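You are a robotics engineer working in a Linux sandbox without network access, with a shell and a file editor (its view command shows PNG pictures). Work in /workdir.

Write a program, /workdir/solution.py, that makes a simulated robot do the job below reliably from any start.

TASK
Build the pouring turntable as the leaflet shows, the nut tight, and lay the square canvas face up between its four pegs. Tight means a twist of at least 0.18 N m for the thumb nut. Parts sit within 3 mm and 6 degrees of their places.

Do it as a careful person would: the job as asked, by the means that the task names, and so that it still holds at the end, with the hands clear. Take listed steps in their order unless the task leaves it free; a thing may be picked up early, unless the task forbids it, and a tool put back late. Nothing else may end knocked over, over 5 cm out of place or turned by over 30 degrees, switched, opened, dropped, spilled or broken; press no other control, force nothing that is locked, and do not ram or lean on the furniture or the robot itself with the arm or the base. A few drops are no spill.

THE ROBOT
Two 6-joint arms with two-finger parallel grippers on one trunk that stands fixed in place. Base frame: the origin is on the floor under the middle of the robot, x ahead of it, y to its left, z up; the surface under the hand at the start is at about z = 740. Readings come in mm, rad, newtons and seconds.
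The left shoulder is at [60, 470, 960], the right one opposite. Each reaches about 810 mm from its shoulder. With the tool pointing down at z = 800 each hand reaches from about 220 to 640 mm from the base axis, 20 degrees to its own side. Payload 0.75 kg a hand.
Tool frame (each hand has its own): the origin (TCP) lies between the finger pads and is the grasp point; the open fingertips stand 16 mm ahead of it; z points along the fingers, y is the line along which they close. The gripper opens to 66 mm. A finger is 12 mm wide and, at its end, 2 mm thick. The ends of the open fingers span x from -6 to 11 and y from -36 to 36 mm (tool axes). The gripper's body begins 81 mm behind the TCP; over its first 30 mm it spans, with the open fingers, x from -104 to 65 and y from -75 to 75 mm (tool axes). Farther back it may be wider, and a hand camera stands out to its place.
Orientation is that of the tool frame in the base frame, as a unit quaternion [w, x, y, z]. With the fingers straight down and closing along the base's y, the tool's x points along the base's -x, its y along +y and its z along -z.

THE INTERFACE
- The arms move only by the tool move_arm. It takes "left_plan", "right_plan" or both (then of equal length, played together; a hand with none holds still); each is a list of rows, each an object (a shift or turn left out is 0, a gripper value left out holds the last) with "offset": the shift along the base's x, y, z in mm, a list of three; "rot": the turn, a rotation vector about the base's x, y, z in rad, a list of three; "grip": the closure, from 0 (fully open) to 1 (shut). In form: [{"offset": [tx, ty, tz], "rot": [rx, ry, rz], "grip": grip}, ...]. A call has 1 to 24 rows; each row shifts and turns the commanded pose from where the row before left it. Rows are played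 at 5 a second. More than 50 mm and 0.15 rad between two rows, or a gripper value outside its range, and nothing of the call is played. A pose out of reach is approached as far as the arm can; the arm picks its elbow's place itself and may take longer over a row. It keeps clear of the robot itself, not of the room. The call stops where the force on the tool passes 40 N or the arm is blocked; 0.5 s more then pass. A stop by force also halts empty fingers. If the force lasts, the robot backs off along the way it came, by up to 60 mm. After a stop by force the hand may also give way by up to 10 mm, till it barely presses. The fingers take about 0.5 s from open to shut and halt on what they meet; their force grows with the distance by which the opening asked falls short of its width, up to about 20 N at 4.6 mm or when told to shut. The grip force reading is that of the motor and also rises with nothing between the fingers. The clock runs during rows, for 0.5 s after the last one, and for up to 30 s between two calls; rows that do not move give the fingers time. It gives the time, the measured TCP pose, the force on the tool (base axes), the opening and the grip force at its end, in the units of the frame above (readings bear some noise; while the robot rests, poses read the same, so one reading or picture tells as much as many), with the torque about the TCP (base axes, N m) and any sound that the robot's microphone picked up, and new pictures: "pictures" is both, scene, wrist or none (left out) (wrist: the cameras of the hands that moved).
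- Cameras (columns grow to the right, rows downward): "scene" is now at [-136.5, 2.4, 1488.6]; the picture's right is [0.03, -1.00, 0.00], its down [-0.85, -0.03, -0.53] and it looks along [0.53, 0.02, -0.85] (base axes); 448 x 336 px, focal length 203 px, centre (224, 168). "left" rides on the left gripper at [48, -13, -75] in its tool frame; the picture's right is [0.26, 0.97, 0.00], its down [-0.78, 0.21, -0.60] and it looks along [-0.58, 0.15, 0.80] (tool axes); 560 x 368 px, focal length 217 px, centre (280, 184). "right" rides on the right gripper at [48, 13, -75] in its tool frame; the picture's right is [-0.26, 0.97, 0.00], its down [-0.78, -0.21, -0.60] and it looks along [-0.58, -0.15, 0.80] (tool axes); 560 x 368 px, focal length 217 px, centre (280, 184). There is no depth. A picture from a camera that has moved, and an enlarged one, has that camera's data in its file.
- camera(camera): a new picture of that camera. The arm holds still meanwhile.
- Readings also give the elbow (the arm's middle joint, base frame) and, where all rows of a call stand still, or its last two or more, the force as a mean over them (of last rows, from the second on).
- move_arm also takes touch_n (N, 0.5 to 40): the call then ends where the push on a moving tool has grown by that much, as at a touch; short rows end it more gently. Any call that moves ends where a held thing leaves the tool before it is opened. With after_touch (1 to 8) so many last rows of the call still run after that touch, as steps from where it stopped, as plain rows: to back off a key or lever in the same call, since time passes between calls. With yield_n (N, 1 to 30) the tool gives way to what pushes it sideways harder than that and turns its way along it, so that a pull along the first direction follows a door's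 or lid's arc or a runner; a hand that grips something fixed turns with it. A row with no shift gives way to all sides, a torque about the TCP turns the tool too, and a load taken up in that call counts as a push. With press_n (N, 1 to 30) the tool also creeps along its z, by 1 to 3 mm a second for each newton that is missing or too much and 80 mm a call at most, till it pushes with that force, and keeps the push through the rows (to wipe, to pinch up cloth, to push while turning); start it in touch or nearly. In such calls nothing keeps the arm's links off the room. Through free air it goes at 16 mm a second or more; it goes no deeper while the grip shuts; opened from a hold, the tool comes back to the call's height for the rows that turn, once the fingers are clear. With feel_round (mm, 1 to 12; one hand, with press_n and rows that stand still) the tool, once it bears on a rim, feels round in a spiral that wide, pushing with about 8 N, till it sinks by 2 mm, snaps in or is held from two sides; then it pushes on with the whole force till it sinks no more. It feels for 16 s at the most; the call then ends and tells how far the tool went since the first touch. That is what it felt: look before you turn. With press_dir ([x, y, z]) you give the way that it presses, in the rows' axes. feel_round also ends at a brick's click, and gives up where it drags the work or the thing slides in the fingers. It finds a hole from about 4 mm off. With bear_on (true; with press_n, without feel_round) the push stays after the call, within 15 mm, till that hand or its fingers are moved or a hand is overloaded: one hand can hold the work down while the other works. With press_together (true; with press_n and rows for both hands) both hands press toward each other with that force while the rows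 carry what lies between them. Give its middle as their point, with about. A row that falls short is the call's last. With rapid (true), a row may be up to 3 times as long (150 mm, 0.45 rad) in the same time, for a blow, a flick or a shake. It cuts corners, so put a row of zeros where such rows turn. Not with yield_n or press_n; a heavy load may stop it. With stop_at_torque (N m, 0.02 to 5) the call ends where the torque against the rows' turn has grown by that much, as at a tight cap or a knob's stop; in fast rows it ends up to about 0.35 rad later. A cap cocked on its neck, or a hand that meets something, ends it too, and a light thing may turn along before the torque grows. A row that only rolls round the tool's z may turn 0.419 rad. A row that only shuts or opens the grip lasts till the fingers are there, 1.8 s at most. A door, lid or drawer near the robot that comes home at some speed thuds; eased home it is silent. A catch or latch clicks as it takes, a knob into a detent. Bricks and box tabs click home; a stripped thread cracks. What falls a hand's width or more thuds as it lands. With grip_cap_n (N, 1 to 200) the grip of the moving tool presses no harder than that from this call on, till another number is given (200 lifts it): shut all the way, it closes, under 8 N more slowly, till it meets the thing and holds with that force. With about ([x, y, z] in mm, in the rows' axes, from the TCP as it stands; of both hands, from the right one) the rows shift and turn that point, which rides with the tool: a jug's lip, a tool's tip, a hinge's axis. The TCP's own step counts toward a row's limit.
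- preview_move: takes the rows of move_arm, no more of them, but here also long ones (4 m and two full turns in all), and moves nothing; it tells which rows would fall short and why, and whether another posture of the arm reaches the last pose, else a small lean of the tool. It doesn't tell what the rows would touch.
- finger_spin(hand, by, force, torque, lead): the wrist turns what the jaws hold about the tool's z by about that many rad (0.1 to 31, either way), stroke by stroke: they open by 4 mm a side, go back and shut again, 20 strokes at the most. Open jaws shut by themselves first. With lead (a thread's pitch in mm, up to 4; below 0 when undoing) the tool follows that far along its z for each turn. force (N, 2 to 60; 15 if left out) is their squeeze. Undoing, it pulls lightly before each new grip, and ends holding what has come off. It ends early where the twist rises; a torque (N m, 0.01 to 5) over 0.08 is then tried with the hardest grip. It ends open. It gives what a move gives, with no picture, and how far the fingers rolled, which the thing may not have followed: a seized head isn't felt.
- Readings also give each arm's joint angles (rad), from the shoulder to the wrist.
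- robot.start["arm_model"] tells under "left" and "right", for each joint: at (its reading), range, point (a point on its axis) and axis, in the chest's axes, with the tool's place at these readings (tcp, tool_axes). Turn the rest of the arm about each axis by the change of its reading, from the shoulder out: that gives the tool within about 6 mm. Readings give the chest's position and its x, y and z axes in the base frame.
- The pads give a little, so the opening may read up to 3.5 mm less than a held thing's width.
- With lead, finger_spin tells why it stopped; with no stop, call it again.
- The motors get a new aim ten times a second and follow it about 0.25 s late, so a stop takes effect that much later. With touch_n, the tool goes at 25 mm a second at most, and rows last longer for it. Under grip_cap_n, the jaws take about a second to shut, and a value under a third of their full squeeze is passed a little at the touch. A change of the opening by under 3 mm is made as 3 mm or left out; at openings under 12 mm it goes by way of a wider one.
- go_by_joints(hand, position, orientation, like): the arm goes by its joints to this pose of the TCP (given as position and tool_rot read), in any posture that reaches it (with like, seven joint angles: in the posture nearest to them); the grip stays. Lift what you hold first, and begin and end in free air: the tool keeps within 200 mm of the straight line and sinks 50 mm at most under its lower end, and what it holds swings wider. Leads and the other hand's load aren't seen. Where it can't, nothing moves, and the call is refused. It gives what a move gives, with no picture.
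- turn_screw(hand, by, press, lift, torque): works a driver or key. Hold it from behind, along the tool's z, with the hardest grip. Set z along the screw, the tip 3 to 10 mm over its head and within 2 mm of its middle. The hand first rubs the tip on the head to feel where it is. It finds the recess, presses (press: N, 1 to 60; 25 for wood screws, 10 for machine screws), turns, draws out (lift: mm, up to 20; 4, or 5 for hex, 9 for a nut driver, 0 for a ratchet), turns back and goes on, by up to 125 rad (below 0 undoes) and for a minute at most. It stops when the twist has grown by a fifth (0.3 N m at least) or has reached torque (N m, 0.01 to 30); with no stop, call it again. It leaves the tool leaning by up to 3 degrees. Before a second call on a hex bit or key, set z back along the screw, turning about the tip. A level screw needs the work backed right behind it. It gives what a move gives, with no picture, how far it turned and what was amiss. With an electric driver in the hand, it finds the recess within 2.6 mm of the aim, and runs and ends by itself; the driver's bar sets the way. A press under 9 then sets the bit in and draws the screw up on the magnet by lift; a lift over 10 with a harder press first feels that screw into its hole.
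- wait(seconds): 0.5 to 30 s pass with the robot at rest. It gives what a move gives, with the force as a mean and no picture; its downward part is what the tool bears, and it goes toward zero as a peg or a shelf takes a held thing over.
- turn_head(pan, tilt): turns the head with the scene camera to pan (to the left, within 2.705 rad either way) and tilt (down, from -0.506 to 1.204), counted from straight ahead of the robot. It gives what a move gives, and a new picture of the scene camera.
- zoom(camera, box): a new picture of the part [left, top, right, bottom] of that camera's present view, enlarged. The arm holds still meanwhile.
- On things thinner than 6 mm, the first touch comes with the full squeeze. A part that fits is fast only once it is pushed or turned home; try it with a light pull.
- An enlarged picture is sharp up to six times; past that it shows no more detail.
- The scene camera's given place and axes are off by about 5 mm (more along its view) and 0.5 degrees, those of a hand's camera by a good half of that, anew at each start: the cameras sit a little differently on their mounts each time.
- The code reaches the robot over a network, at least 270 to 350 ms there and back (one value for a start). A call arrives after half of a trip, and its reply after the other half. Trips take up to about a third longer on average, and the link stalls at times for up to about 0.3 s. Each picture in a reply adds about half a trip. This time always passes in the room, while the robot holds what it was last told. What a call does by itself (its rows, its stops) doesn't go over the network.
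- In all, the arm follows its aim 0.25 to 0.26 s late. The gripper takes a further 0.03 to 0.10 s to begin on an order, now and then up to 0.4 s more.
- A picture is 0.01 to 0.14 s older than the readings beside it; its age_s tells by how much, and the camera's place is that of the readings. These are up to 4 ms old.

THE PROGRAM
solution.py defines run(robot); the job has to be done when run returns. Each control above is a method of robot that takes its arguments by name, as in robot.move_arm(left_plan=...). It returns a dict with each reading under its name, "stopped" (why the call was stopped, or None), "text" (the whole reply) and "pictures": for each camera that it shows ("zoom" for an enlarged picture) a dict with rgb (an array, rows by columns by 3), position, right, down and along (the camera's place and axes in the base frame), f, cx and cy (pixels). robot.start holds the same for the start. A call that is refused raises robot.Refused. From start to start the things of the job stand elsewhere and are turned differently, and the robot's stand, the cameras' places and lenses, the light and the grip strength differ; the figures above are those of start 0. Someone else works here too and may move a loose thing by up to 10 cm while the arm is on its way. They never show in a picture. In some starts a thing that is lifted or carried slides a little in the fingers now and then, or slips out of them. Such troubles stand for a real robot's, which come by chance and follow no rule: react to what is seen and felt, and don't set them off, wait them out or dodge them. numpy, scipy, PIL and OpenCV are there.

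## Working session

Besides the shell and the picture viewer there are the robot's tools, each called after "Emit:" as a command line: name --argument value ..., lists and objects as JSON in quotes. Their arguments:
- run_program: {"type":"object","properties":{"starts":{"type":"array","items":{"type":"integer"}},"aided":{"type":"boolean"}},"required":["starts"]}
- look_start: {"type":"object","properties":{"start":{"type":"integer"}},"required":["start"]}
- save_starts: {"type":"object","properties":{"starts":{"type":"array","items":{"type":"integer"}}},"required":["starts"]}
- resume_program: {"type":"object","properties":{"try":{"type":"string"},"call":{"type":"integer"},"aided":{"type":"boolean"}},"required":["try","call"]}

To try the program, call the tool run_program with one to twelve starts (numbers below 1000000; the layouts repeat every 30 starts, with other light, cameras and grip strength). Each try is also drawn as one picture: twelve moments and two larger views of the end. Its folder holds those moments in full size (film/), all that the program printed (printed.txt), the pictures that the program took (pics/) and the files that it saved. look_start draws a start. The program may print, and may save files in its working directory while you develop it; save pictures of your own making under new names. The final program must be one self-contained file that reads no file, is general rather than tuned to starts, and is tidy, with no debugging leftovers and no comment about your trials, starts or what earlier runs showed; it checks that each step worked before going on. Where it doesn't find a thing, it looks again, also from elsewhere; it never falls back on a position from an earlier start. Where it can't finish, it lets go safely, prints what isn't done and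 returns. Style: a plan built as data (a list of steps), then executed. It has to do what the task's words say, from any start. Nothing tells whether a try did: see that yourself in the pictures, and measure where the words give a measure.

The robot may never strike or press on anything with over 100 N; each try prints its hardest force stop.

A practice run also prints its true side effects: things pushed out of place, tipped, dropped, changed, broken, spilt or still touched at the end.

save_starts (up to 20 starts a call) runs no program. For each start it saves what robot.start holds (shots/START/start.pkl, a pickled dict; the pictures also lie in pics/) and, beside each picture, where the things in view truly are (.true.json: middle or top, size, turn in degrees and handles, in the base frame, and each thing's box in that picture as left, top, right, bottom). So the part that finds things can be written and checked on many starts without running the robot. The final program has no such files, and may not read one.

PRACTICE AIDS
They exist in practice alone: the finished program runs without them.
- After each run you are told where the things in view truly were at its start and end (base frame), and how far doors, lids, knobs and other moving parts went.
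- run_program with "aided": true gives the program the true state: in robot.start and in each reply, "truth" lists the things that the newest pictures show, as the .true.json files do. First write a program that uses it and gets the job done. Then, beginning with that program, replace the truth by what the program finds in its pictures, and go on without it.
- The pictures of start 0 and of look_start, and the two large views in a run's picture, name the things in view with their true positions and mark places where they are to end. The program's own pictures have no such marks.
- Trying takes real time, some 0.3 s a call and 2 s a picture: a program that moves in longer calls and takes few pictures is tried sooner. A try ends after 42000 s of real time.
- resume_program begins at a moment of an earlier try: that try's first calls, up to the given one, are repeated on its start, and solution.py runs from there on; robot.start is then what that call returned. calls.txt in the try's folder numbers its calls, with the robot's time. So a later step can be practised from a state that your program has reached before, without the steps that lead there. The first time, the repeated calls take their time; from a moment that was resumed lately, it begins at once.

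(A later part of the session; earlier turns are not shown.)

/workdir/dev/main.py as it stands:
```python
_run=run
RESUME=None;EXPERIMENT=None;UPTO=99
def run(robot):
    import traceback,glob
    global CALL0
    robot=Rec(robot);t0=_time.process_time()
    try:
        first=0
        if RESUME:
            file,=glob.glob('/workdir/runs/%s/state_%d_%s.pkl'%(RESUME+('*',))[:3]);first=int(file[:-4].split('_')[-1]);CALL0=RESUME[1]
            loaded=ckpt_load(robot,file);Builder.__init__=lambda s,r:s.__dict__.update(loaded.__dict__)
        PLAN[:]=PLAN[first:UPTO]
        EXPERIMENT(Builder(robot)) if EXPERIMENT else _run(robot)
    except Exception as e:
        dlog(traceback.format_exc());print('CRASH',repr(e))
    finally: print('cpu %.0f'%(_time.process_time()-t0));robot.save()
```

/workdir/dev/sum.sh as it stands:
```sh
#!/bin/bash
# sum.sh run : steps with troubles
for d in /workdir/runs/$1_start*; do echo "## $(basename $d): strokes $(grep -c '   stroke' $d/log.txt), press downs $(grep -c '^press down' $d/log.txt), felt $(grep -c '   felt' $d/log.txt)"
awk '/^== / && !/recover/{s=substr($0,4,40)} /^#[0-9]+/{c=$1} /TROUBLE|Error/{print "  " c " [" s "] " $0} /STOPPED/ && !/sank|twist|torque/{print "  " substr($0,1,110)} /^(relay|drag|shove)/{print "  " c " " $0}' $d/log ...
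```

Emit:
run_program --starts '[120,121,122,123,124,125,126,127,128,129,140,141]' --aided true

```text
start 120: the program ran to its end; ended at 1044 s after 658 calls; force stops 0; side effects: none; picture: runs/087_start120/film.png
truly, at the start (base frame, mm): spindle foot middle [435.0, 88.0, 771.0], turned 36.0 degrees; thrust bearing middle [267.0, 98.0, 745.0], turned -167.0 degrees; turntable hub middle [245.0, 301.0, 765.0], turned -17.0 degrees; blue cross arm middle [273.0, -108.0, 747.0], turned 87.0 degrees; steel washer middle [459.0, -136.0, 757.0], turned -75.0 degrees; canvas peg middle [363.0, -133.0, 763.0], turned -101.0 degrees; canvas peg middle [353.0, -187.0, 763.0], turned -101.0 degrees; canvas peg middle [343.0, -241.0, 763.0], turned -101.0 degrees; canvas peg middle [333.0, -295.0, 763.0], turned -101.0 degrees; square blank canvas middle [424.0, 327.0, 788.0], turned -82.0 degrees; thumb nut middle [474.0, -189.0, 753.0], turned -75.0 degrees; peg block middle [348.0, -214.0, 748.0], turned -101.0 degrees; washer board middle [467.0, -165.0, 748.0], turned -75.0 degrees; canvas stand block middle [424.0, 327.0, 760.0], turned -82.0 degrees; leaflet middle [706.0, 123.0, 873.0], turned -102.0 degrees
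truly, at the end (base frame, mm): spindle foot middle [384.0, -10.0, 771.0], turned 35.0 degrees; turntable hub middle [384.0, -10.0, 806.0], turned 137.0 degrees; blue cross arm middle [383.0, -10.0, 816.0], turned -159.0 degrees; pink cross arm middle [384.0, -10.0, 816.0], turned -69.0 degrees; canvas peg middle [459.0, 19.0, 833.0], turned -45.0 degrees; canvas peg middle [307.0, -39.0, 830.0], turned -81.0 degrees; canvas peg middle [412.0, -86.0, 830.0], turned -94.0 degrees; canvas peg middle [354.0, 67.0, 830.0], turned 82.0 degrees; square blank canvas middle [382.0, -10.0, 845.0], turned -69.0 degrees; canvas stand block middle [424.0, 327.0, 760.0], turned -83.0 degrees; peg block middle [344.0, -220.0, 748.0], turned -102.0 degrees; washer board middle [467.0, -165.0, 748.0], turned -75.0 degrees
The nut is tight at 0.33 N m.
Trying to put a peg into the first hole of the blue arm: the left hand does not reach there.
The turntable is built and the canvas lies on it.
cpu 78

start 121: the program ran to its end; ended at 1164 s after 691 calls; force stops 0; side effects: none; picture: runs/087_start121/film.png
truly, at the start (base frame, mm): spindle foot middle [344.0, -26.0, 771.0], turned -52.0 degrees; thrust bearing middle [523.0, -56.0, 745.0], turned -89.0 degrees; turntable hub middle [344.0, 352.0, 765.0], turned -14.0 degrees; blue cross arm middle [320.0, -379.0, 747.0], turned -89.0 degrees; pink cross arm middle [247.0, -329.0, 747.0], turned -87.0 degrees; canvas peg middle [385.0, -186.0, 763.0], turned -86.0 degrees; canvas peg middle [388.0, -240.0, 763.0], turned -86.0 degrees; canvas peg middle [392.0, -295.0, 763.0], turned -86.0 degrees; canvas peg middle [396.0, -350.0, 763.0], turned -86.0 degrees; square blank canvas middle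 [337.0, 189.0, 788.0], turned -84.0 degrees; thumb nut middle [563.0, -297.0, 753.0], turned -82.0 degrees; canvas stand block middle [337.0, 189.0, 760.0], turned -84.0 degrees; peg block middle [390.0, -268.0, 748.0], turned -86.0 degrees; leaflet middle [664.0, 65.0, 873.0], turned -91.0 degrees; washer board middle [559.0, -273.0, 748.0], turned -82.0 degrees
truly, at the end (base frame, mm): spindle foot middle [344.0, -26.0, 771.0], turned -52.0 degrees; thrust bearing middle [344.0, -25.0, 775.0], turned -144.0 degrees; turntable hub middle [345.0, -26.0, 806.0], turned 150.0 degrees; blue cross arm middle [345.0, -25.0, 816.0], turned 107.0 degrees; pink cross arm middle [346.0, -25.0, 816.0], turned 16.0 degrees; canvas peg middle [369.0, -104.0, 830.0], turned -99.0 degrees; canvas peg middle [322.0, 53.0, 830.0], turned 171.0 degrees; canvas peg middle [267.0, -49.0, 830.0], turned -55.0 degrees; canvas peg middle [424.0, -2.0, 831.0], turned 157.0 degrees; square blank canvas middle [347.0, -25.0, 845.0], turned -73.0 degrees; peg block middle [387.0, -270.0, 748.0], turned -86.0 degrees; canvas stand block middle [337.0, 189.0, 760.0], turned -84.0 degrees; washer board middle [560.0, -276.0, 748.0], turned -83.0 degrees
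Trying to put the blue arm on the stud: the blue arm is not where it should be.
The nut is tight at 0.33 N m.
The turntable is built and the canvas lies on it.
cpu 76

start 122: the program ran to its end; ended at 1517 s after 918 calls; force stops 0; side effects: none; picture: runs/087_start122/film.png
truly, at the start (base frame, mm): spindle foot middle [515.0, 95.0, 771.0], turned -102.0 degrees; thrust bearing middle [390.0, 299.0, 745.0], turned 8.0 degrees; turntable hub middle [310.0, 244.0, 765.0], turned -131.0 degrees; blue cross arm middle [369.0, -142.0, 747.0], turned -90.0 degrees; pink cross arm middle [296.0, -191.0, 747.0], turned -92.0 degrees; canvas peg middle [456.0, -74.0, 763.0], turned -96.0 degrees; canvas peg middle [450.0, -129.0, 763.0], turned -96.0 degrees; canvas peg middle [444.0, -183.0, 763.0], turned -96.0 degrees; canvas peg middle [456.0, -376.0, 759.0], turned -152.0 degrees; square blank canvas middle [520.0, 285.0, 788.0], turned -96.0 degrees; thumb nut middle [599.0, -123.0, 753.0], turned -101.0 degrees; peg block middle [447.0, -156.0, 748.0], turned -96.0 degrees; canvas stand block middle [520.0, 285.0, 760.0], turned -96.0 degrees; washer board middle [604.0, -98.0, 748.0], turned -101.0 degrees
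truly, at the end (base frame, mm): spindle foot middle [328.0, 44.0, 771.0], turned -101.0 degrees; thrust bearing middle [327.0, 44.0, 775.0], turned 168.0 degrees; turntable hub middle [327.0, 44.0, 806.0], turned -136.0 degrees; blue cross arm middle [328.0, 44.0, 816.0], turned 21.0 degrees; pink cross arm middle [328.0, 44.0, 816.0], turned 109.0 degrees; steel washer middle [328.0, 44.0, 824.0], turned -55.0 degrees; canvas peg middle [355.0, -34.0, 830.0], turned -30.0 degrees; canvas peg middle [301.0, 121.0, 830.0], turned 11.0 degrees; canvas peg middle [251.0, 15.0, 830.0], turned -45.0 degrees; canvas peg middle [404.0, 72.0, 830.0], turned -175.0 degrees; square blank canvas middle [327.0, 44.0, 844.0], turned -160.0 degrees; thumb nut middle [327.0, 44.0, 830.0], turned 50.0 degrees; canvas stand block middle [520.0, 285.0, 760.0], turned -96.0 degrees; peg block middle [445.0, -158.0, 748.0], turned -97.0 degrees
Trying to put the washer on the stud: the washer does not go into its place.
Trying to put the washer on the stud: the washer does not go into its place.
The nut is tight at 0.26 N m.
The turntable is built and the canvas lies on it.
cpu 97

start 123: the program ran to its end; ended at 1220 s after 781 calls; force stops 0; side effects: none; picture: runs/087_start123/film.png
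truly, at the start (base frame, mm): spindle foot middle [507.0, -1.0, 771.0], turned -178.0 degrees; thrust bearing middle [593.0, 180.0, 745.0], turned -141.0 degrees; turntable hub middle [275.0, 92.0, 765.0], turned -22.0 degrees; blue cross arm middle [312.0, -251.0, 747.0], turned 91.0 degrees; pink cross arm middle [253.0, -190.0, 747.0], turned -88.0 degrees; steel washer middle [561.0, -141.0, 757.0], turned -122.0 degrees; canvas peg middle [388.0, -108.0, 763.0], turned -90.0 degrees; canvas peg middle [388.0, -163.0, 763.0], turned -90.0 degrees; canvas peg middle [388.0, -218.0, 763.0], turned -90.0 degrees; canvas peg middle [508.0, -278.0, 759.0], turned 54.0 degrees; square blank canvas middle [419.0, 258.0, 788.0], turned -79.0 degrees; thumb nut middle [548.0, -204.0, 753.0], turned -61.0 degrees; peg block middle [388.0, -190.0, 748.0], turned -90.0 degrees; canvas stand block middle [419.0, 258.0, 760.0], turned -79.0 degrees; washer board middle [545.0, -167.0, 748.0], turned -122.0 degrees; leaflet middle [759.0, 111.0, 873.0], turned -87.0 degrees
truly, at the end (base frame, mm): spindle foot middle [308.0, 37.0, 771.0], turned -172.0 degrees; turntable hub middle [307.0, 37.0, 806.0], turned 158.0 degrees; blue cross arm middle [307.0, 38.0, 816.0], turned -152.0 degrees; pink cross arm middle [308.0, 38.0, 816.0], turned 119.0 degrees; steel washer middle [308.0, 37.0, 824.0], turned -40.0 degrees; canvas peg middle [235.0, -1.0, 830.0], turned -91.0 degrees; canvas peg middle [268.0, 109.0, 830.0], turned -2.0 degrees; canvas peg middle [347.0, -34.0, 830.0], turned -60.0 degrees; canvas peg middle [379.0, 77.0, 831.0], turned 25.0 degrees; square blank canvas middle [307.0, 38.0, 844.0], turned -62.0 degrees; thumb nut middle [307.0, 37.0,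 830.0], turned 139.0 degrees; canvas stand block middle [419.0, 258.0, 760.0], turned -79.0 degrees; peg block middle [386.0, -193.0, 748.0], turned -90.0 degrees; washer board middle [545.0, -166.0, 748.0], turned -121.0 degrees
Trying to set the thumb nut on the stud: the nut does not stay on the stud.
The nut is tight at 0.26 N m.
The turntable is built and the canvas lies on it.
cpu 101

start 124: the program ran to its end; ended at 1073 s after 656 calls; force stops 0; side effects: none; picture: runs/087_start124/film.png
truly, at the start (base frame, mm): spindle foot middle [299.0, 42.0, 771.0], turned 170.0 degrees; turntable hub middle [427.0, 100.0, 765.0], turned -170.0 degrees; blue cross arm middle [280.0, -203.0, 747.0], turned -84.0 degrees; pink cross arm middle [199.0, -171.0, 747.0], turned -97.0 degrees; steel washer middle [480.0, -96.0, 757.0], turned -86.0 degrees; canvas peg middle [360.0, -123.0, 763.0], turned -94.0 degrees; canvas peg middle [356.0, -178.0, 763.0], turned -94.0 degrees; canvas peg middle [352.0, -233.0, 763.0], turned -94.0 degrees; canvas peg middle [315.0, -346.0, 759.0], turned 127.0 degrees; square blank canvas middle [415.0, 253.0, 788.0], turned -115.0 degrees; thumb nut middle [474.0, -170.0, 753.0], turned 104.0 degrees; washer board middle [482.0, -126.0, 748.0], turned -86.0 degrees; peg block middle [354.0, -205.0, 748.0], turned -94.0 degrees; leaflet middle [676.0, 50.0, 873.0], turned -75.0 degrees
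truly, at the end (base frame, mm): spindle foot middle [299.0, 43.0, 771.0], turned 170.0 degrees; thrust bearing middle [299.0, 43.0, 775.0], turned -88.0 degrees; turntable hub middle [299.0, 43.0, 806.0], turned 8.0 degrees; blue cross arm middle [299.0, 44.0, 816.0], turned 22.0 degrees; pink cross arm middle [299.0, 44.0, 816.0], turned 113.0 degrees; steel washer middle [299.0, 43.0, 824.0], turned -60.0 degrees; canvas peg middle [267.0, 119.0, 830.0], turned -132.0 degrees; canvas peg middle [223.0, 13.0, 830.0], turned -72.0 degrees; canvas peg middle [331.0, -31.0, 830.0], turned -10.0 degrees; canvas peg middle [375.0, 75.0, 830.0], turned -120.0 degrees; square blank canvas middle [299.0, 43.0, 844.0], turned -158.0 degrees; canvas stand block middle [422.0, 258.0, 760.0], turned -123.0 degrees; peg block middle [351.0, -209.0, 748.0], turned -94.0 degrees; washer board middle [486.0, -125.0, 748.0], turned -85.0 degrees
The nut is tight at 0.27 N m.
The turntable is built and the canvas lies on it.
cpu 85

start 125: the program ran to its end; ended at 1087 s after 689 calls; force stops 0; side effects: none; picture: runs/087_start125/film.png
truly, at the start (base frame, mm): spindle foot middle [354.0, 31.0, 771.0], turned -78.0 degrees; thrust bearing middle [236.0, 296.0, 745.0], turned 44.0 degrees; turntable hub middle [216.0, 142.0, 765.0], turned -173.0 degrees; blue cross arm middle [262.0, -210.0, 747.0], turned 89.0 degrees; steel washer middle [497.0, -104.0, 757.0], turned -92.0 degrees; canvas peg middle [362.0, -115.0, 763.0], turned -103.0 degrees; canvas peg middle [349.0, -168.0, 763.0], turned -103.0 degrees; canvas peg middle [337.0, -222.0, 763.0], turned -103.0 degrees; canvas peg middle [324.0, -275.0, 763.0], turned -103.0 degrees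; square blank canvas middle [391.0, 306.0, 788.0], turned -104.0 degrees; thumb nut middle [495.0, -159.0, 753.0], turned -92.0 degrees; peg block middle [343.0, -195.0, 748.0], turned -103.0 degrees; washer board middle [496.0, -134.0, 748.0], turned -92.0 degrees; canvas stand block middle [391.0, 306.0, 760.0], turned -104.0 degrees; leaflet middle [684.0, 45.0, 873.0], turned -83.0 degrees
truly, at the end (base frame, mm): spindle foot middle [353.0, 31.0, 771.0], turned -78.0 degrees; thrust bearing middle [353.0, 31.0, 775.0], turned 173.0 degrees; turntable hub middle [353.0, 31.0, 806.0], turned 127.0 degrees; blue cross arm middle [353.0, 32.0, 816.0], turned -156.0 degrees; pink cross arm middle [354.0, 32.0, 816.0], turned 113.0 degrees; canvas peg middle [279.0, -2.0, 830.0], turned -124.0 degrees; canvas peg middle [428.0, 65.0, 830.0], turned 133.0 degrees; canvas peg middle [386.0, -44.0, 830.0], turned -36.0 degrees; canvas peg middle [321.0, 107.0, 830.0], turned 129.0 degrees; square blank canvas middle [352.0, 32.0, 844.0], turned -156.0 degrees; canvas stand block middle [391.0, 306.0, 760.0], turned -104.0 degrees; peg block middle [342.0, -198.0, 748.0], turned -103.0 degrees; washer board middle [497.0, -137.0, 748.0], turned -92.0 degrees
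The nut is tight at 0.30 N m.
The turntable is built and the canvas lies on it.
cpu 76

start 126: the program ran to its end; ended at 1047 s after 655 calls; force stops 0; side effects: none; picture: runs/087_start126/film.png
truly, at the start (base frame, mm): spindle foot middle [361.0, 11.0, 771.0], turned -86.0 degrees; thrust bearing middle [284.0, 332.0, 745.0], turned -14.0 degrees; turntable hub middle [230.0, 147.0, 765.0], turned 124.0 degrees; blue cross arm middle [269.0, -238.0, 747.0], turned -86.0 degrees; steel washer middle [443.0, -156.0, 757.0], turned -91.0 degrees; canvas peg middle [349.0, -132.0, 763.0], turned -86.0 degrees; canvas peg middle [352.0, -187.0, 763.0], turned -86.0 degrees; canvas peg middle [355.0, -242.0, 763.0], turned -86.0 degrees; canvas peg middle [440.0, -373.0, 759.0], turned 158.0 degrees; square blank canvas middle [393.0, 249.0, 788.0], turned -79.0 degrees; thumb nut middle [442.0, -211.0, 753.0], turned -91.0 degrees; leaflet middle [627.0, 54.0, 873.0], turned -100.0 degrees; canvas stand block middle [393.0, 249.0, 760.0], turned -79.0 degrees; washer board middle [442.0, -186.0, 748.0], turned -91.0 degrees; peg block middle [354.0, -214.0, 748.0], turned -86.0 degrees
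truly, at the end (base frame, mm): spindle foot middle [361.0, 11.0, 771.0], turned -86.0 degrees; thrust bearing middle [360.0, 11.0, 775.0], turned 130.0 degrees; turntable hub middle [360.0, 12.0, 806.0], turned 130.0 degrees; blue cross arm middle [361.0, 12.0, 816.0], turned 20.0 degrees; pink cross arm middle [361.0, 12.0, 816.0], turned 111.0 degrees; steel washer middle [361.0, 11.0, 824.0], turned -80.0 degrees; canvas peg middle [390.0, -64.0, 830.0], turned -80.0 degrees; canvas peg middle [284.0, -16.0, 830.0], turned -113.0 degrees; canvas peg middle [331.0, 89.0, 830.0], turned 9.0 degrees; canvas peg middle [437.0, 40.0, 830.0], turned -90.0 degrees; square blank canvas middle [360.0, 13.0, 844.0], turned -70.0 degrees; thumb nut middle [360.0, 12.0, 830.0], turned 110.0 degrees; canvas stand block middle [392.0, 253.0, 760.0], turned -76.0 degrees; peg block middle [352.0, -218.0, 748.0], turned -86.0 degrees; washer board middle [442.0, -186.0, 748.0], turned -91.0 degrees
The nut is tight at 0.27 N m.
The turntable is built and the canvas lies on it.
cpu 86

start 127: the program ran to its end; ended at 1100 s after 666 calls; force stops 0; side effects: none; picture: runs/087_start127/film.png
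truly, at the start (base frame, mm): spindle foot middle [494.0, -16.0, 771.0], turned 106.0 degrees; thrust bearing middle [340.0, 126.0, 745.0], turned 94.0 degrees; turntable hub middle [249.0, 140.0, 765.0], turned -72.0 degrees; blue cross arm middle [330.0, -222.0, 747.0], turned -92.0 degrees; pink cross arm middle [357.0, -432.0, 747.0], turned 152.0 degrees; canvas peg middle [415.0, -165.0, 763.0], turned -91.0 degrees; canvas peg middle [414.0, -220.0, 763.0], turned -91.0 degrees; canvas peg middle [413.0, -275.0, 763.0], turned -91.0 degrees; canvas peg middle [412.0, -330.0, 763.0], turned -91.0 degrees; square blank canvas middle [475.0, 262.0, 788.0], turned -109.0 degrees; thumb nut middle [544.0, -242.0, 753.0], turned -107.0 degrees; peg block middle [413.0, -247.0, 748.0], turned -91.0 degrees; canvas stand block middle [475.0, 262.0, 760.0], turned -109.0 degrees; washer board middle [552.0, -219.0, 748.0], turned -107.0 degrees; leaflet middle [728.0, 111.0, 873.0], turned -81.0 degrees
truly, at the end (base frame, mm): spindle foot middle [395.0, -22.0, 771.0], turned 105.0 degrees; thrust bearing middle [395.0, -22.0, 775.0], turned -32.0 degrees; turntable hub middle [395.0, -22.0, 806.0], turned 177.0 degrees; blue cross arm middle [395.0, -23.0, 816.0], turned 22.0 degrees; pink cross arm middle [395.0, -23.0, 816.0], turned 113.0 degrees; steel washer middle [395.0, -22.0, 824.0], turned -62.0 degrees; canvas peg middle [471.0, 8.0, 830.0], turned -142.0 degrees; canvas peg middle [363.0, 53.0, 830.0], turned -9.0 degrees; canvas peg middle [319.0, -53.0, 830.0], turned -53.0 degrees; canvas peg middle [426.0, -98.0, 830.0], turned -53.0 degrees; square blank canvas middle [396.0, -23.0, 844.0], turned -158.0 degrees; thumb nut middle [395.0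, -22.0, 830.0], turned -47.0 degrees; peg block middle [411.0, -251.0, 748.0], turned -91.0 degrees; canvas stand block middle [479.0, 257.0, 760.0], turned -109.0 degrees; washer board middle [552.0, -214.0, 748.0], turned -107.0 degrees
The nut is tight at 0.30 N m.
The turntable is built and the canvas lies on it.
cpu 65

start 128: the program ran to its end; ended at 506 s after 225 calls; force stops 0; side effects: none; picture: runs/087_start128/film.png
truly, at the start (base frame, mm): spindle foot middle [341.0, 27.0, 771.0], turned -83.0 degrees; thrust bearing middle [379.0, 200.0, 745.0], turned 112.0 degrees; turntable hub middle [272.0, 154.0, 765.0], turned -102.0 degrees; blue cross arm middle [271.0, -212.0, 747.0], turned -89.0 degrees; steel washer middle [492.0, -113.0, 757.0], turned -107.0 degrees; canvas peg middle [332.0, -110.0, 763.0], turned -87.0 degrees; canvas peg middle [334.0, -165.0, 763.0], turned -87.0 degrees; canvas peg middle [337.0, -219.0, 763.0], turned -87.0 degrees; canvas peg middle [321.0, -337.0, 759.0], turned 17.0 degrees; square blank canvas middle [390.0, 304.0, 788.0], turned -65.0 degrees; thumb nut middle [453.0, -157.0, 753.0], turned -174.0 degrees; peg block middle [336.0, -192.0, 748.0], turned -87.0 degrees; washer board middle [483.0, -142.0, 748.0], turned -107.0 degrees; canvas stand block middle [390.0, 304.0, 760.0], turned -65.0 degrees; leaflet middle [701.0, 172.0, 873.0], turned -83.0 degrees
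truly, at the end (base frame, mm): spindle foot middle [341.0, 27.0, 771.0], turned -83.0 degrees; thrust bearing middle [341.0, 27.0, 775.0], turned -130.0 degrees; turntable hub middle [341.0, 27.0, 806.0], turned -101.0 degrees; blue cross arm middle [280.0, -143.0, 766.0], turned -44.0 degrees; pink cross arm middle [194.0, -183.0, 747.0], turned -88.0 degrees; steel washer middle [492.0, -113.0, 757.0], turned -107.0 degrees; canvas peg middle [332.0, -110.0, 763.0], turned -87.0 degrees; canvas peg middle [335.0, -164.0, 763.0], turned -90.0 degrees; canvas peg middle [334.0, -223.0, 767.0], turned -84.0 degrees; canvas peg middle [321.0, -337.0, 759.0], turned 17.0 degrees; square blank canvas middle [390.0, 304.0, 788.0], turned -65.0 degrees; thumb nut middle [453.0, -157.0, 753.0], turned -174.0 degrees; canvas stand block middle [390.0, 304.0, 760.0], turned -65.0 degrees; peg block middle [335.0, -193.0, 748.0], turned -88.0 degrees; washer board middle [483.0, -142.0, 748.0], turned -107.0 degrees
Trying to put the blue arm on the stud: the right hand was stopped: stopped in row 6 (right hand): the held thing left the tool; the commanded pose is now the measured one.
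Trying to put the blue arm on the stud: the right hand was stopped: stopped in row 12 (right hand): the held thing left the tool; the commanded pose is now the measured one.
Trying to put the blue arm on the stud: the blue arm is not between the fingers.
Trying to put the blue arm on the stud: no blue arm is to be found.
Trying to put the blue arm on the stud: the blue arm cannot be brought to its place.
Trying to put the blue arm on the stud: no blue arm is to be found.
Not done: put the blue arm on the stud; put the pink arm across it; put the washer on the stud; set the thumb nut on the stud; screw the thumb nut tight; put a peg into the first hole of the blue arm; put a peg into the second hole of the blue arm; put a peg into the first hole of the pink arm; put a peg into the second hole of the pink arm; lay the canvas between the pegs
cpu 136

start 129: the program ran to its end; ended at 1156 s after 680 calls; force stops 0; side effects: none; picture: runs/087_start129/film.png
truly, at the start (base frame, mm): spindle foot middle [462.0, 21.0, 771.0], turned 62.0 degrees; thrust bearing middle [404.0, 161.0, 745.0], turned -53.0 degrees; turntable hub middle [309.0, 249.0, 765.0], turned 4.0 degrees; blue cross arm middle [313.0, -167.0, 747.0], turned -89.0 degrees; pink cross arm middle [259.0, -175.0, 747.0], turned -92.0 degrees; steel washer middle [542.0, -134.0, 757.0], turned -89.0 degrees; canvas peg middle [415.0, -133.0, 763.0], turned -95.0 degrees; canvas peg middle [410.0, -187.0, 763.0], turned -95.0 degrees; canvas peg middle [404.0, -242.0, 763.0], turned -95.0 degrees; canvas peg middle [458.0, -371.0, 759.0], turned -109.0 degrees; square blank canvas middle [463.0, 273.0, 788.0], turned -113.0 degrees; thumb nut middle [543.0, -203.0,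 753.0], turned -44.0 degrees; peg block middle [407.0, -215.0, 748.0], turned -95.0 degrees; washer board middle [542.0, -164.0, 748.0], turned -89.0 degrees
truly, at the end (base frame, mm): spindle foot middle [309.0, 31.0, 771.0], turned 62.0 degrees; thrust bearing middle [309.0, 31.0, 775.0], turned -153.0 degrees; turntable hub middle [309.0, 31.0, 806.0], turned 175.0 degrees; blue cross arm middle [309.0, 32.0, 816.0], turned 28.0 degrees; pink cross arm middle [309.0, 32.0, 816.0], turned 118.0 degrees; canvas peg middle [381.0, 70.0, 830.0], turned -143.0 degrees; canvas peg middle [270.0, 104.0, 830.0], turned -6.0 degrees; canvas peg middle [237.0, -7.0, 830.0], turned -97.0 degrees; canvas peg middle [348.0, -40.0, 830.0], turned -146.0 degrees; square blank canvas middle [309.0, 32.0, 844.0], turned -151.0 degrees; canvas stand block middle [463.0, 273.0, 760.0], turned -113.0 degrees; peg block middle [407.0, -219.0, 748.0], turned -92.0 degrees; washer board middle [542.0, -164.0, 748.0], turned -89.0 degrees
The nut is tight at 0.27 N m.
The turntable is built and the canvas lies on it.
cpu 86

start 140: the program ran to its end; ended at 1893 s after 1108 calls; force stops 0; side effects: none; picture: runs/087_start140/film.png
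truly, at the start (base frame, mm): spindle foot middle [426.0, 43.0, 771.0], turned 96.0 degrees; thrust bearing middle [316.0, 211.0, 745.0], turned -129.0 degrees; turntable hub middle [577.0, 57.0, 765.0], turned -91.0 degrees; blue cross arm middle [477.0, -347.0, 747.0], turned -175.0 degrees; pink cross arm middle [323.0, -181.0, 747.0], turned -97.0 degrees; canvas peg middle [408.0, -80.0, 763.0], turned -87.0 degrees; canvas peg middle [411.0, -135.0, 763.0], turned -87.0 degrees; canvas peg middle [414.0, -190.0, 763.0], turned -87.0 degrees; canvas peg middle [417.0, -244.0, 763.0], turned -87.0 degrees; square blank canvas middle [508.0, 270.0, 788.0], turned -117.0 degrees; peg block middle [412.0, -162.0, 748.0], turned -87.0 degrees; washer board middle [586.0, -158.0, 748.0], turned -76.0 degrees
truly, at the end (base frame, mm): spindle foot middle [318.0, 30.0, 771.0], turned 91.0 degrees; thrust bearing middle [318.0, 30.0, 775.0], turned -149.0 degrees; turntable hub middle [318.0, 30.0, 806.0], turned -142.0 degrees; blue cross arm middle [318.0, 29.0, 816.0], turned 28.0 degrees; pink cross arm middle [318.0, 29.0, 816.0], turned 119.0 degrees; steel washer middle [318.0, 30.0, 824.0], turned -83.0 degrees; canvas peg middle [390.0, 68.0, 830.0], turned -148.0 degrees; canvas peg middle [358.0, -42.0, 830.0], turned -15.0 degrees; canvas peg middle [246.0, -10.0, 830.0], turned -43.0 degrees; canvas peg middle [278.0, 100.0, 830.0], turned 16.0 degrees; square blank canvas middle [318.0, 30.0, 844.0], turned -151.0 degrees; canvas stand block middle [508.0, 270.0, 760.0], turned -117.0 degrees; peg block middle [411.0, -166.0, 748.0], turned -86.0 degrees
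Trying to put the thrust bearing on the spindle: the bearing is not where it should be.
Trying to put the hub on the spindle: the left hand was stopped: stopped in row 6 (left hand): the held thing left the tool; the commanded pose is now the measured one.
Trying to put the hub on the spindle: the hub is not where it should be.
Trying to put the washer on the stud: the washer does not go into its place.
Trying to put the washer on the stud: the washer does not go into its place.
Trying to put the washer on the stud: the right hand was stopped: stopped in row 5 (right hand): the held thing left the tool; the commanded pose is now the measured one.
The nut is tight at 0.54 N m.
The turntable is built and the canvas lies on it.
cpu 117

start 141: the program ran to its end; ended at 1255 s after 719 calls; force stops 0; side effects: none; picture: runs/087_start141/film.png
truly, at the start (base frame, mm): spindle foot middle [524.0, 15.0, 771.0], turned 161.0 degrees; thrust bearing middle [340.0, 268.0, 745.0], turned 180.0 degrees; turntable hub middle [322.0, 142.0, 765.0], turned 73.0 degrees; blue cross arm middle [399.0, -148.0, 747.0], turned 92.0 degrees; pink cross arm middle [332.0, -302.0, 747.0], turned -91.0 degrees; steel washer middle [569.0, -165.0, 757.0], turned -73.0 degrees; canvas peg middle [459.0, -137.0, 763.0], turned -89.0 degrees; canvas peg middle [461.0, -192.0, 763.0], turned -89.0 degrees; canvas peg middle [462.0, -247.0, 763.0], turned -89.0 degrees; canvas peg middle [390.0, -336.0, 759.0], turned -73.0 degrees; square blank canvas middle [555.0, 255.0, 788.0], turned -101.0 degrees; thumb nut middle [594.0, -214.0, 753.0], turned -148.0 degrees; peg block middle [461.0, -219.0, 748.0], turned -89.0 degrees; washer board middle [578.0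, -194.0, 748.0], turned -73.0 degrees
truly, at the end (base frame, mm): spindle foot middle [329.0, 40.0, 771.0], turned 159.0 degrees; thrust bearing middle [329.0, 40.0, 775.0], turned -16.0 degrees; turntable hub middle [329.0, 40.0, 806.0], turned -170.0 degrees; blue cross arm middle [329.0, 41.0, 816.0], turned -161.0 degrees; pink cross arm middle [329.0, 41.0, 816.0], turned 109.0 degrees; steel washer middle [329.0, 40.0, 824.0], turned -67.0 degrees; canvas peg middle [302.0, 118.0, 830.0], turned -12.0 degrees; canvas peg middle [251.0, 14.0, 830.0], turned -54.0 degrees; canvas peg middle [356.0, -37.0, 830.0], turned -68.0 degrees; canvas peg middle [406.0, 67.0, 830.0], turned -128.0 degrees; square blank canvas middle [328.0, 40.0, 844.0], turned -161.0 degrees; thumb nut middle [329.0, 40.0, 830.0], turned -58.0 degrees; peg block middle [459.0, -221.0, 748.0], turned -88.0 degrees; canvas stand block middle [558.0, 252.0, 760.0], turned -100.0 degrees; washer board middle [577.0, -193.0, 748.0], turned -73.0 degrees
Trying to put the pink arm across it: the pink arm is not where it should be.
Trying to put the pink arm across it: the pink arm is not where it should be.
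The nut is tight at 0.26 N m.
The turntable is built and the canvas lies on it.
cpu 89
```

```bash
cd /workdir; bash dev/sum.sh 087 8; for s in 122 140; do echo "#### $s"; sed -n '/^== put the washer/,/^== set the thumb/p' runs/087_start$s/log.txt | grep -E "^==|^move|lower|felt|miss|STOPPED|gauge|TROUBLE|askew|\*washer" | sed 's/stopped in row 1 //; s/; the commanded.*//; s/^\(#[0-9]* pic[0-9]* [a-z]*\):.*\(\*hub.*\)/\1 \2/' | cut -c1-170 | head -48; done
```

```text
## 087_start120: strokes 6, press downs 1, felt 1
  #102 shove left [-54.51 -96.11   0.  ]
  #167 drag right [64.25 25.    0.  ]
  #494 [put a peg into the first hole of the blu] !! TROUBLE the left hand does not reach there
## 087_start121: strokes 8, press downs 0, felt 3
  #108 [put the blue arm on the stud blue arm] !! TROUBLE the blue arm is not where it should be
  #154 drag right [25.96  0.    0.  ]
## 087_start122: strokes 7, press downs 0, felt 10
  #108 shove left [-189.62  -55.23    0.  ]
  #292 [put the washer on the stud washer] !! TROUBLE the washer does not go into its place
  #378 [put the washer on the stud washer] !! TROUBLE the washer does not go into its place
  #447 relay right [ 323. -120.] True
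## 087_start123: strokes 7, press downs 0, felt 3
  #113 shove right [-191.3    29.13    0.  ]
  #183 drag right [24.  0.  0.]
  #325 [set the thumb nut on the stud nut] !! TROUBLE the nut does not stay on the stud
## 087_start124: strokes 7, press downs 0, felt 2
  #135 drag right [62.11  0.    0.  ]
## 087_start125: strokes 7, press downs 0, felt 2
  #160 drag right [81.57 50.    0.  ]
## 087_start126: strokes 7, press downs 0, felt 1
  #141 drag right [74.24  0.    0.  ]
## 087_start127: strokes 7, press downs 0, felt 0
  #105 shove right [-98.43  -1.66   0.  ]
## 087_start128: strokes 0, press downs 0, felt 1
  #125 STOPPED stopped in row 6 (right hand): the held thing left the tool; the commanded pose is now the measur
  #125 [put the blue arm on the stud blue arm] !! TROUBLE the right hand was stopped: stopped in row 6 (right hand): the held thing left the tool; the commanded pose is now the measured one
  #151 STOPPED stopped in row 12 (right hand): the held thing left the tool; the commanded pose is now the measu
  #151 [put the blue arm on the stud blue arm] !! TROUBLE the right hand was stopped: stopped in row 12 (right hand): the held thing left the tool; the commanded pose is now the measured one
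  #175 [put the blue arm on the stud blue arm] !! TROUBLE the blue arm is not between the fingers
  #192 [put the blue arm on the stud blue arm] !! TROUBLE no blue arm is to be found
  #207 [put the blue arm on the stud blue arm] !! TROUBLE the blue arm cannot be brought to its place
  #219 [put the blue arm on the stud blue arm] !! TROUBLE no blue arm is to be found
## 087_start129: strokes 7, press downs 0, felt 2
  #101 shove left [-156.3     8.67    0.  ]
## 087_start140: strokes 7, press downs 0, felt 12
  #28 [put the thrust bearing on the spindle be] !! TROUBLE the bearing is not where it should be
  #112 STOPPED stopped in row 6 (left hand): the held thing left the tool; the commanded pose is now the measure
  #112 [put the hub on the spindle hub] !! TROUBLE the left hand was stopped: stopped in row 6 (left hand): the held thing left the tool; the commanded pose is now the measured one
  #201 [put the hub on the spindle hub] !! TROUBLE the hub is not where it should be
  #278 shove left [-112.    -11.33    0.  ]
  #458 [put the washer on the stud washer] !! TROUBLE the washer does not go into its place
  #534 [put the washer on the stud washer] !! TROUBLE the washer does not go into its place
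  #598 STOPPED stopped in row 5 (right hand): the held thing left the tool; the commanded pose is now the measur
## 087_start141: strokes 7, press downs 0, felt 3
  #102 shove right [-201.13   59.59    0.  ]
  #137 shove left [ 11.88 -43.52   0.  ]
  #208 [put the pink arm across it pink arm] !! TROUBLE the pink arm is not where it should be
  #219 [put the pink arm across it pink arm] !! TROUBLE the pink arm is not where it should be
#### 122
== put the washer on the stud washer
move washer right 2.46 lean 0.6
#218 pic46 right: *washer 0.82/0.5(-3.7,11.5,0.0)
#221 pic47 right: *washer 0.79/0.4(-3.7,11.5,0.0)
#230 pic48 right *hub 0.69/1.7(-6.0,7.0,0.6), *washer 0.79/0.9(-5.2,7.2,0.6)
#233 pic49 right *hub 0.48/1.4(-5.9,7.0,0.7), *washer 0.80/0.2(-5.4,7.1,0.8)
   lower 2 | 9.9 e0.4 F4 | 7.9 e0.6 F3 | 7.8 e1.0 F5
   felt [-1.75 -0.68  8.07]
   lower 2 | 8.7 e0.8 F1 | 8.7 e1.0 F2 | 8.3 e0.7 F4 | 8.1 e0.5 F5
#247 pic50 right *hub 0.70/0.6(-5.7,7.1,0.7), *washer 0.80/0.2(-5.8,6.8,1.0)
#251 pic51 right *hub 0.46/0.7(-5.7,7.2,0.7), *washer 0.80/0.1(-5.3,6.4,1.0)
   lower 2 | 9.6 e1.3 F5
#261 STOPPED (right hand): it sank and bears again, or is held from two sides
   felt [-1.72 -2.31  8.37]
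   lower 2 | 9.2 e0.7 F-0 | 9.6 e0.9 F1 | 9.5 e1.2 F2 | 8.6 e0.9 F6
#268 pic52 right *hub 0.73/0.5(-5.7,7.2,0.7), *washer 0.78/0.7(-4.9,6.8,1.0)
#271 pic53 right *hub 0.49/1.2(-5.6,7.3,0.8), *washer 0.79/0.2(-5.7,7.0,0.9)
   lower 3 | 10.5 e1.3 F2 | 7.9 e0.5 F4 | 7.9 e0.3 F5
   felt [-2.41 -0.31  8.33]
   lower 3 | 9.7 e1.8 F1 | 11.9 e2.1 F2 | 11.3 e1.7 F2 | 8.4 e0.2 F2 | 8.3 e0.2 F4
#289 pic54 right *hub 0.71/0.8(-5.6,7.4,0.8), *washer 0.80/0.1(-4.5,6.8,0.7)
#292 pic55 right *hub! 0.26/1.0(-5.8,7.4,0.8), *washer 0.79/0.1(-4.3,7.5,1.6)
   lower 1 | 7.1 e0.9 F4 | 7.0 e0.9 F4
   felt [-2.49 -1.19  7.66]
   lower 1 | 8.3 e2.1 F1 | 9.1 e1.9 F2 | 9.9 e7.5 F1 | 10.9 e2.6 F2 | 12.0 e1.1 F2
!! TROUBLE the washer does not go into its place
== recover
== put the washer on the stud washer
#320 pic60 right *hub 0.75/1.7(-4.7,7.7,0.9), *washer 0.78/0.6(-4.5,8.1,0.3)
#322 pic61 right *hub 0.64/1.6(-4.7,7.6,0.9), *washer 0.81/0.5(-4.5,8.6,0.5)
   lower 3 | 9.0 e0.6 F3 | 7.5 e0.5 F4 | 7.3 e0.5 F7
   felt [2.08 1.06 7.63]
   lower 3 | 7.7 e2.3 F1 | 7.5 e1.5 F2 | 7.7 e1.7 F2 | 7.6 e0.5 F4 | 7.6 e0.7 F5
#339 pic62 right *hub 0.76/0.5(-4.8,7.6,0.9), *washer 0.81/0.2(-4.7,8.0,0.6)
#342 pic63 right *hub 0.66/1.1(-4.8,7.5,0.9), *washer 0.80/0.3(-4.5,8.4,0.7)
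   lower 3 | 8.8 e0.7 F4 | 7.8 e1.2 F4 | 7.5 e1.3 F6
   felt [-1.54 -0.3   7.87]
   lower 3 | 8.6 e1.3 F2 | 8.4 e1.2 F4 | 7.6 e1.8 F7 | 7.7 e1.5 F7
#357 pic64 right *hub 0.73/1.0(-4.8,6.6,0.9), *washer 0.80/0.1(-4.3,8.2,0.7)
#360 pic65 right *hub 0.65/0.5(-4.8,6.7,0.9), *washer 0.80/0.1(-4.5,7.8,0.5)
   lower 2 | 9.5 e0.3 F4 | 8.1 e0.2 F4 | 7.7 e0.8 F7
   felt [-0.83 -0.91  7.71]
   lower 2 | 8.0 e0.3 F3 | 7.7 e0.8 F5 | 7.8 e1.6 F6
#375 pic66 right *hub 0.72/0.9(-4.8,7.7,0.9), *washer 0.81/0.2(-4.9,8.6,0.3)
#378 pic67 right *hub 0.66/1.1(-4.7,7.7,0.9), *washer 0.79/0.1(-4.9,8.6,0.1)
   lower 1 | 10.2 e0.7 F3
   felt [-0.71 -1.05  7.75]
   lower 1 | 7.8 e1.2 F1 | 8.4 e1.6 F3 | 8.6 e1.8 F4
#### 140
== put the washer on the stud washer
move washer right 1.38 lean 0.45
#380 pic82 right: *washer 0.87/0.8(-4.3,-1.4,0.1)
#387 pic83 right: nut! 0.24/0.9, *washer 0.86/0.4(-4.3,-1.4,0.1)
#396 pic84 right *hub 0.62/1.5(-4.5,-0.8,0.7), *washer 0.80/4.6(-4.5,-1.3,0.5)
#399 pic85 right *hub 0.68/1.0(-4.5,-0.6,0.7), *washer 0.88/3.0(-4.4,-0.9,0.3)
   lower 2 | 8.1 e0.9 F3 | 8.2 e1.9 F7
   felt [-0.93 -1.68  8.32]
   lower 2 | 9.3 e0.9 F0 | 9.1 e0.9 F2 | 8.5 e1.1 F4 | 8.3 e1.6 F7
#417 pic86 right *hub 0.69/1.5(-5.5,-1.4,0.7), *washer 0.90/2.4(-4.8,-1.9,1.0)
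#420 pic87 right *hub 0.62/1.3(-5.4,-1.3,0.7), *washer 0.91/1.8(-4.6,-1.9,1.2)
   lower 2 | 9.3 e1.3 F2 | 9.2 e1.3 F4
   felt [ 1.18 -2.12  8.  ]
   lower 2 | 8.8 e2.0 F1 | 9.0 e1.8 F2 | 9.0 e1.2 F2 | 9.1 e1.9 F5
#436 pic88 right *hub 0.52/2.4(-5.3,-1.3,0.7), *washer 0.92/1.5(-4.9,-1.7,0.9)
#439 pic89 right *hub 0.36/1.5(-5.3,-1.2,0.7), *washer 0.93/1.1(-4.6,-1.9,1.1)
   lower 3 | 9.7 e0.4 F2 | 9.3 e1.0 F6 | 9.2 e0.9 F7
   felt [ 0.36 -1.15  9.19]
   lower 3 | 9.4 e0.6 F0 | 9.4 e0.8 F3 | 9.4 e0.8 F4 | 9.3 e1.0 F7
#455 pic90 right *hub 0.56/2.3(-5.3,-1.2,0.7), *washer 0.93/0.9(-4.7,-2.4,0.9)
#458 pic91 right *hub 0.44/1.6(-5.3,-1.2,0.7), *washer 0.93/0.7(-4.6,-1.2,0.6)
   lower 3 | 8.9 e0.8 F5 | 8.8 e1.0 F8
   felt [-1.   -1.64  8.94]
   lower 3 | 9.8 e1.6 F1 | 9.4 e2.2 F4 | 9.3 e1.8 F4 | 9.3 e1.6 F6
!! TROUBLE the washer does not go into its place
== recover
== put the washer on the stud washer
#482 pic96 right *hub 0.62/1.5(-4.8,-0.8,0.8), *washer 0.86/0.4(-4.8,-0.8,0.4)
#484 pic97 right *hub 0.44/0.4(-4.8,-0.8,0.7), *washer 0.87/0.2(-4.1,-0.9,0.6)
   lower 4 | 10.8 e0.3 F4 | 8.0 e0.4 F3 | 7.8 e0.9 F4 | 7.5 e1.0 F7
   felt [-0.67 -0.41  7.86]
   lower 4 | 8.0 e0.6 F2 | 7.9 e0.7 F2 | 8.5 e2.0 F6 | 8.4 e1.9 F5 | 7.9 e1.4 F7
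#500 pic98 right *hub 0.64/1.8(-4.9,-0.9,0.7), *washer 0.86/0.3(-3.8,0.0,0.6)
#503 pic99 right *hub 0.42/0.6(-4.9,-0.9,0.7), *washer 0.88/0.2(-4.3,-0.2,0.0)
   lower 1 | 10.8 e1.9 F4
   felt [-0.98  0.13  8.03]
   lower 1 | 8.7 e0.3 F1 | 8.8 e1.3 F3 | 8.7 e1.6 F3 | 8.7 e1.9 F5
#516 pic100 right *hub 0.59/1.0(-4.7,0.2,0.7), *washer 0.85/0.2(-4.3,0.2,-0.1)
#519 pic101 right *hub 0.37/0.7(-4.6,0.1,0.7), *washer 0.87/0.2(-3.6,0.3,0.2)
   lower 1 | 8.7 e0.5 F2 | 8.3 e0.5 F4 | 8.1 e2.0 F7
   felt [-0.85 -0.36  8.19]
   lower 1 | 8.2 e0.8 F3 | 8.8 e0.3 F4
#531 pic102 right *hub 0.61/1.6(-3.7,0.1,0.7), *washer 0.86/0.1(-3.8,0.2,-0.3)
#534 pic103 right *hub 0.38/0.7(-3.6,0.1,0.7), *washer 0.88/0.1(-3.1,-0.2,-0.0)
   lower 2 | 11.8 e1.4 F3 | 8.3 e0.5 F2 | 8.2 e0.6 F4 | 8.0 e1.0 F6
   felt [-1.36  1.09  8.23]
   lower 2 | 8.3 e2.0 F2 | 8.6 e1.1 F3 | 8.4 e1.2 F4 | 7.9 e1.7 F6 | 7.7 e1.2 F6
!! TROUBLE the washer does not go into its place
```

```bash
cd /workdir && ls && wc -l src/*.py && ls runs | tail -20 && cat dev/build.sh dev/final.py
```

```text
dev
final_065.py
final_068.py
listtruth.py
pics
runs
shots
solution.py
src
src_042
src_046
src_048
src_051
src_059
src_064
src_068
src_087
start0
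state_0_0.pkl
state_121_2.pkl
state_164_3.pkl
state_183_4.pkl
state_227_5.pkl
state_232_6.pkl
state_24_1.pkl
state_264_7.pkl
state_60_2.pkl
state_86_1.pkl
state_98_3.pkl
state_98_4.pkl
   129 src/10_geometry.py
   133 src/20_arm.py
   234 src/30_shapes.py
   103 src/40_vision.py
   396 src/50_world.py
   223 src/60_hand.py
   465 src/70_bench.py
   328 src/80_plans.py
   630 src/85_skills.py
    79 src/90_plan.py
  2720 total
079_start110
080_start110
081_start110
082_start110
083_start110
084_start110
085_start111
086_start111
087_start120
087_start121
087_start122
087_start123
087_start124
087_start125
087_start126
087_start127
087_start128
087_start129
087_start140
087_start141
#!/bin/bash
# build.sh "extra python" [experiment file]
cd /workdir; cat src/*.py dev/rec.py dev/ckpt.py dev/main.py $2 > solution.py; echo "$1" >> solution.py; python3 -c "import solution" && python3 -m pyflakes solution.py 2>/dev/null | head
"""Writes solution.py without the development lines."""
import glob,re
text=''.join(open(f).read() for f in sorted(glob.glob('/workdir/src/*.py')))
lines=[l for l in text.split('\n') if not re.match(r'\s*(dlog\(|LOG\[-1\]|HYPO\.)',l)]
text='\n'.join(lines)
text=re.sub(r'\n+(# -{60,} )',r'\n\n\n\1',text).rstrip('\n')+'\n'
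open('/workdir/solution.py','w').write(text)
```

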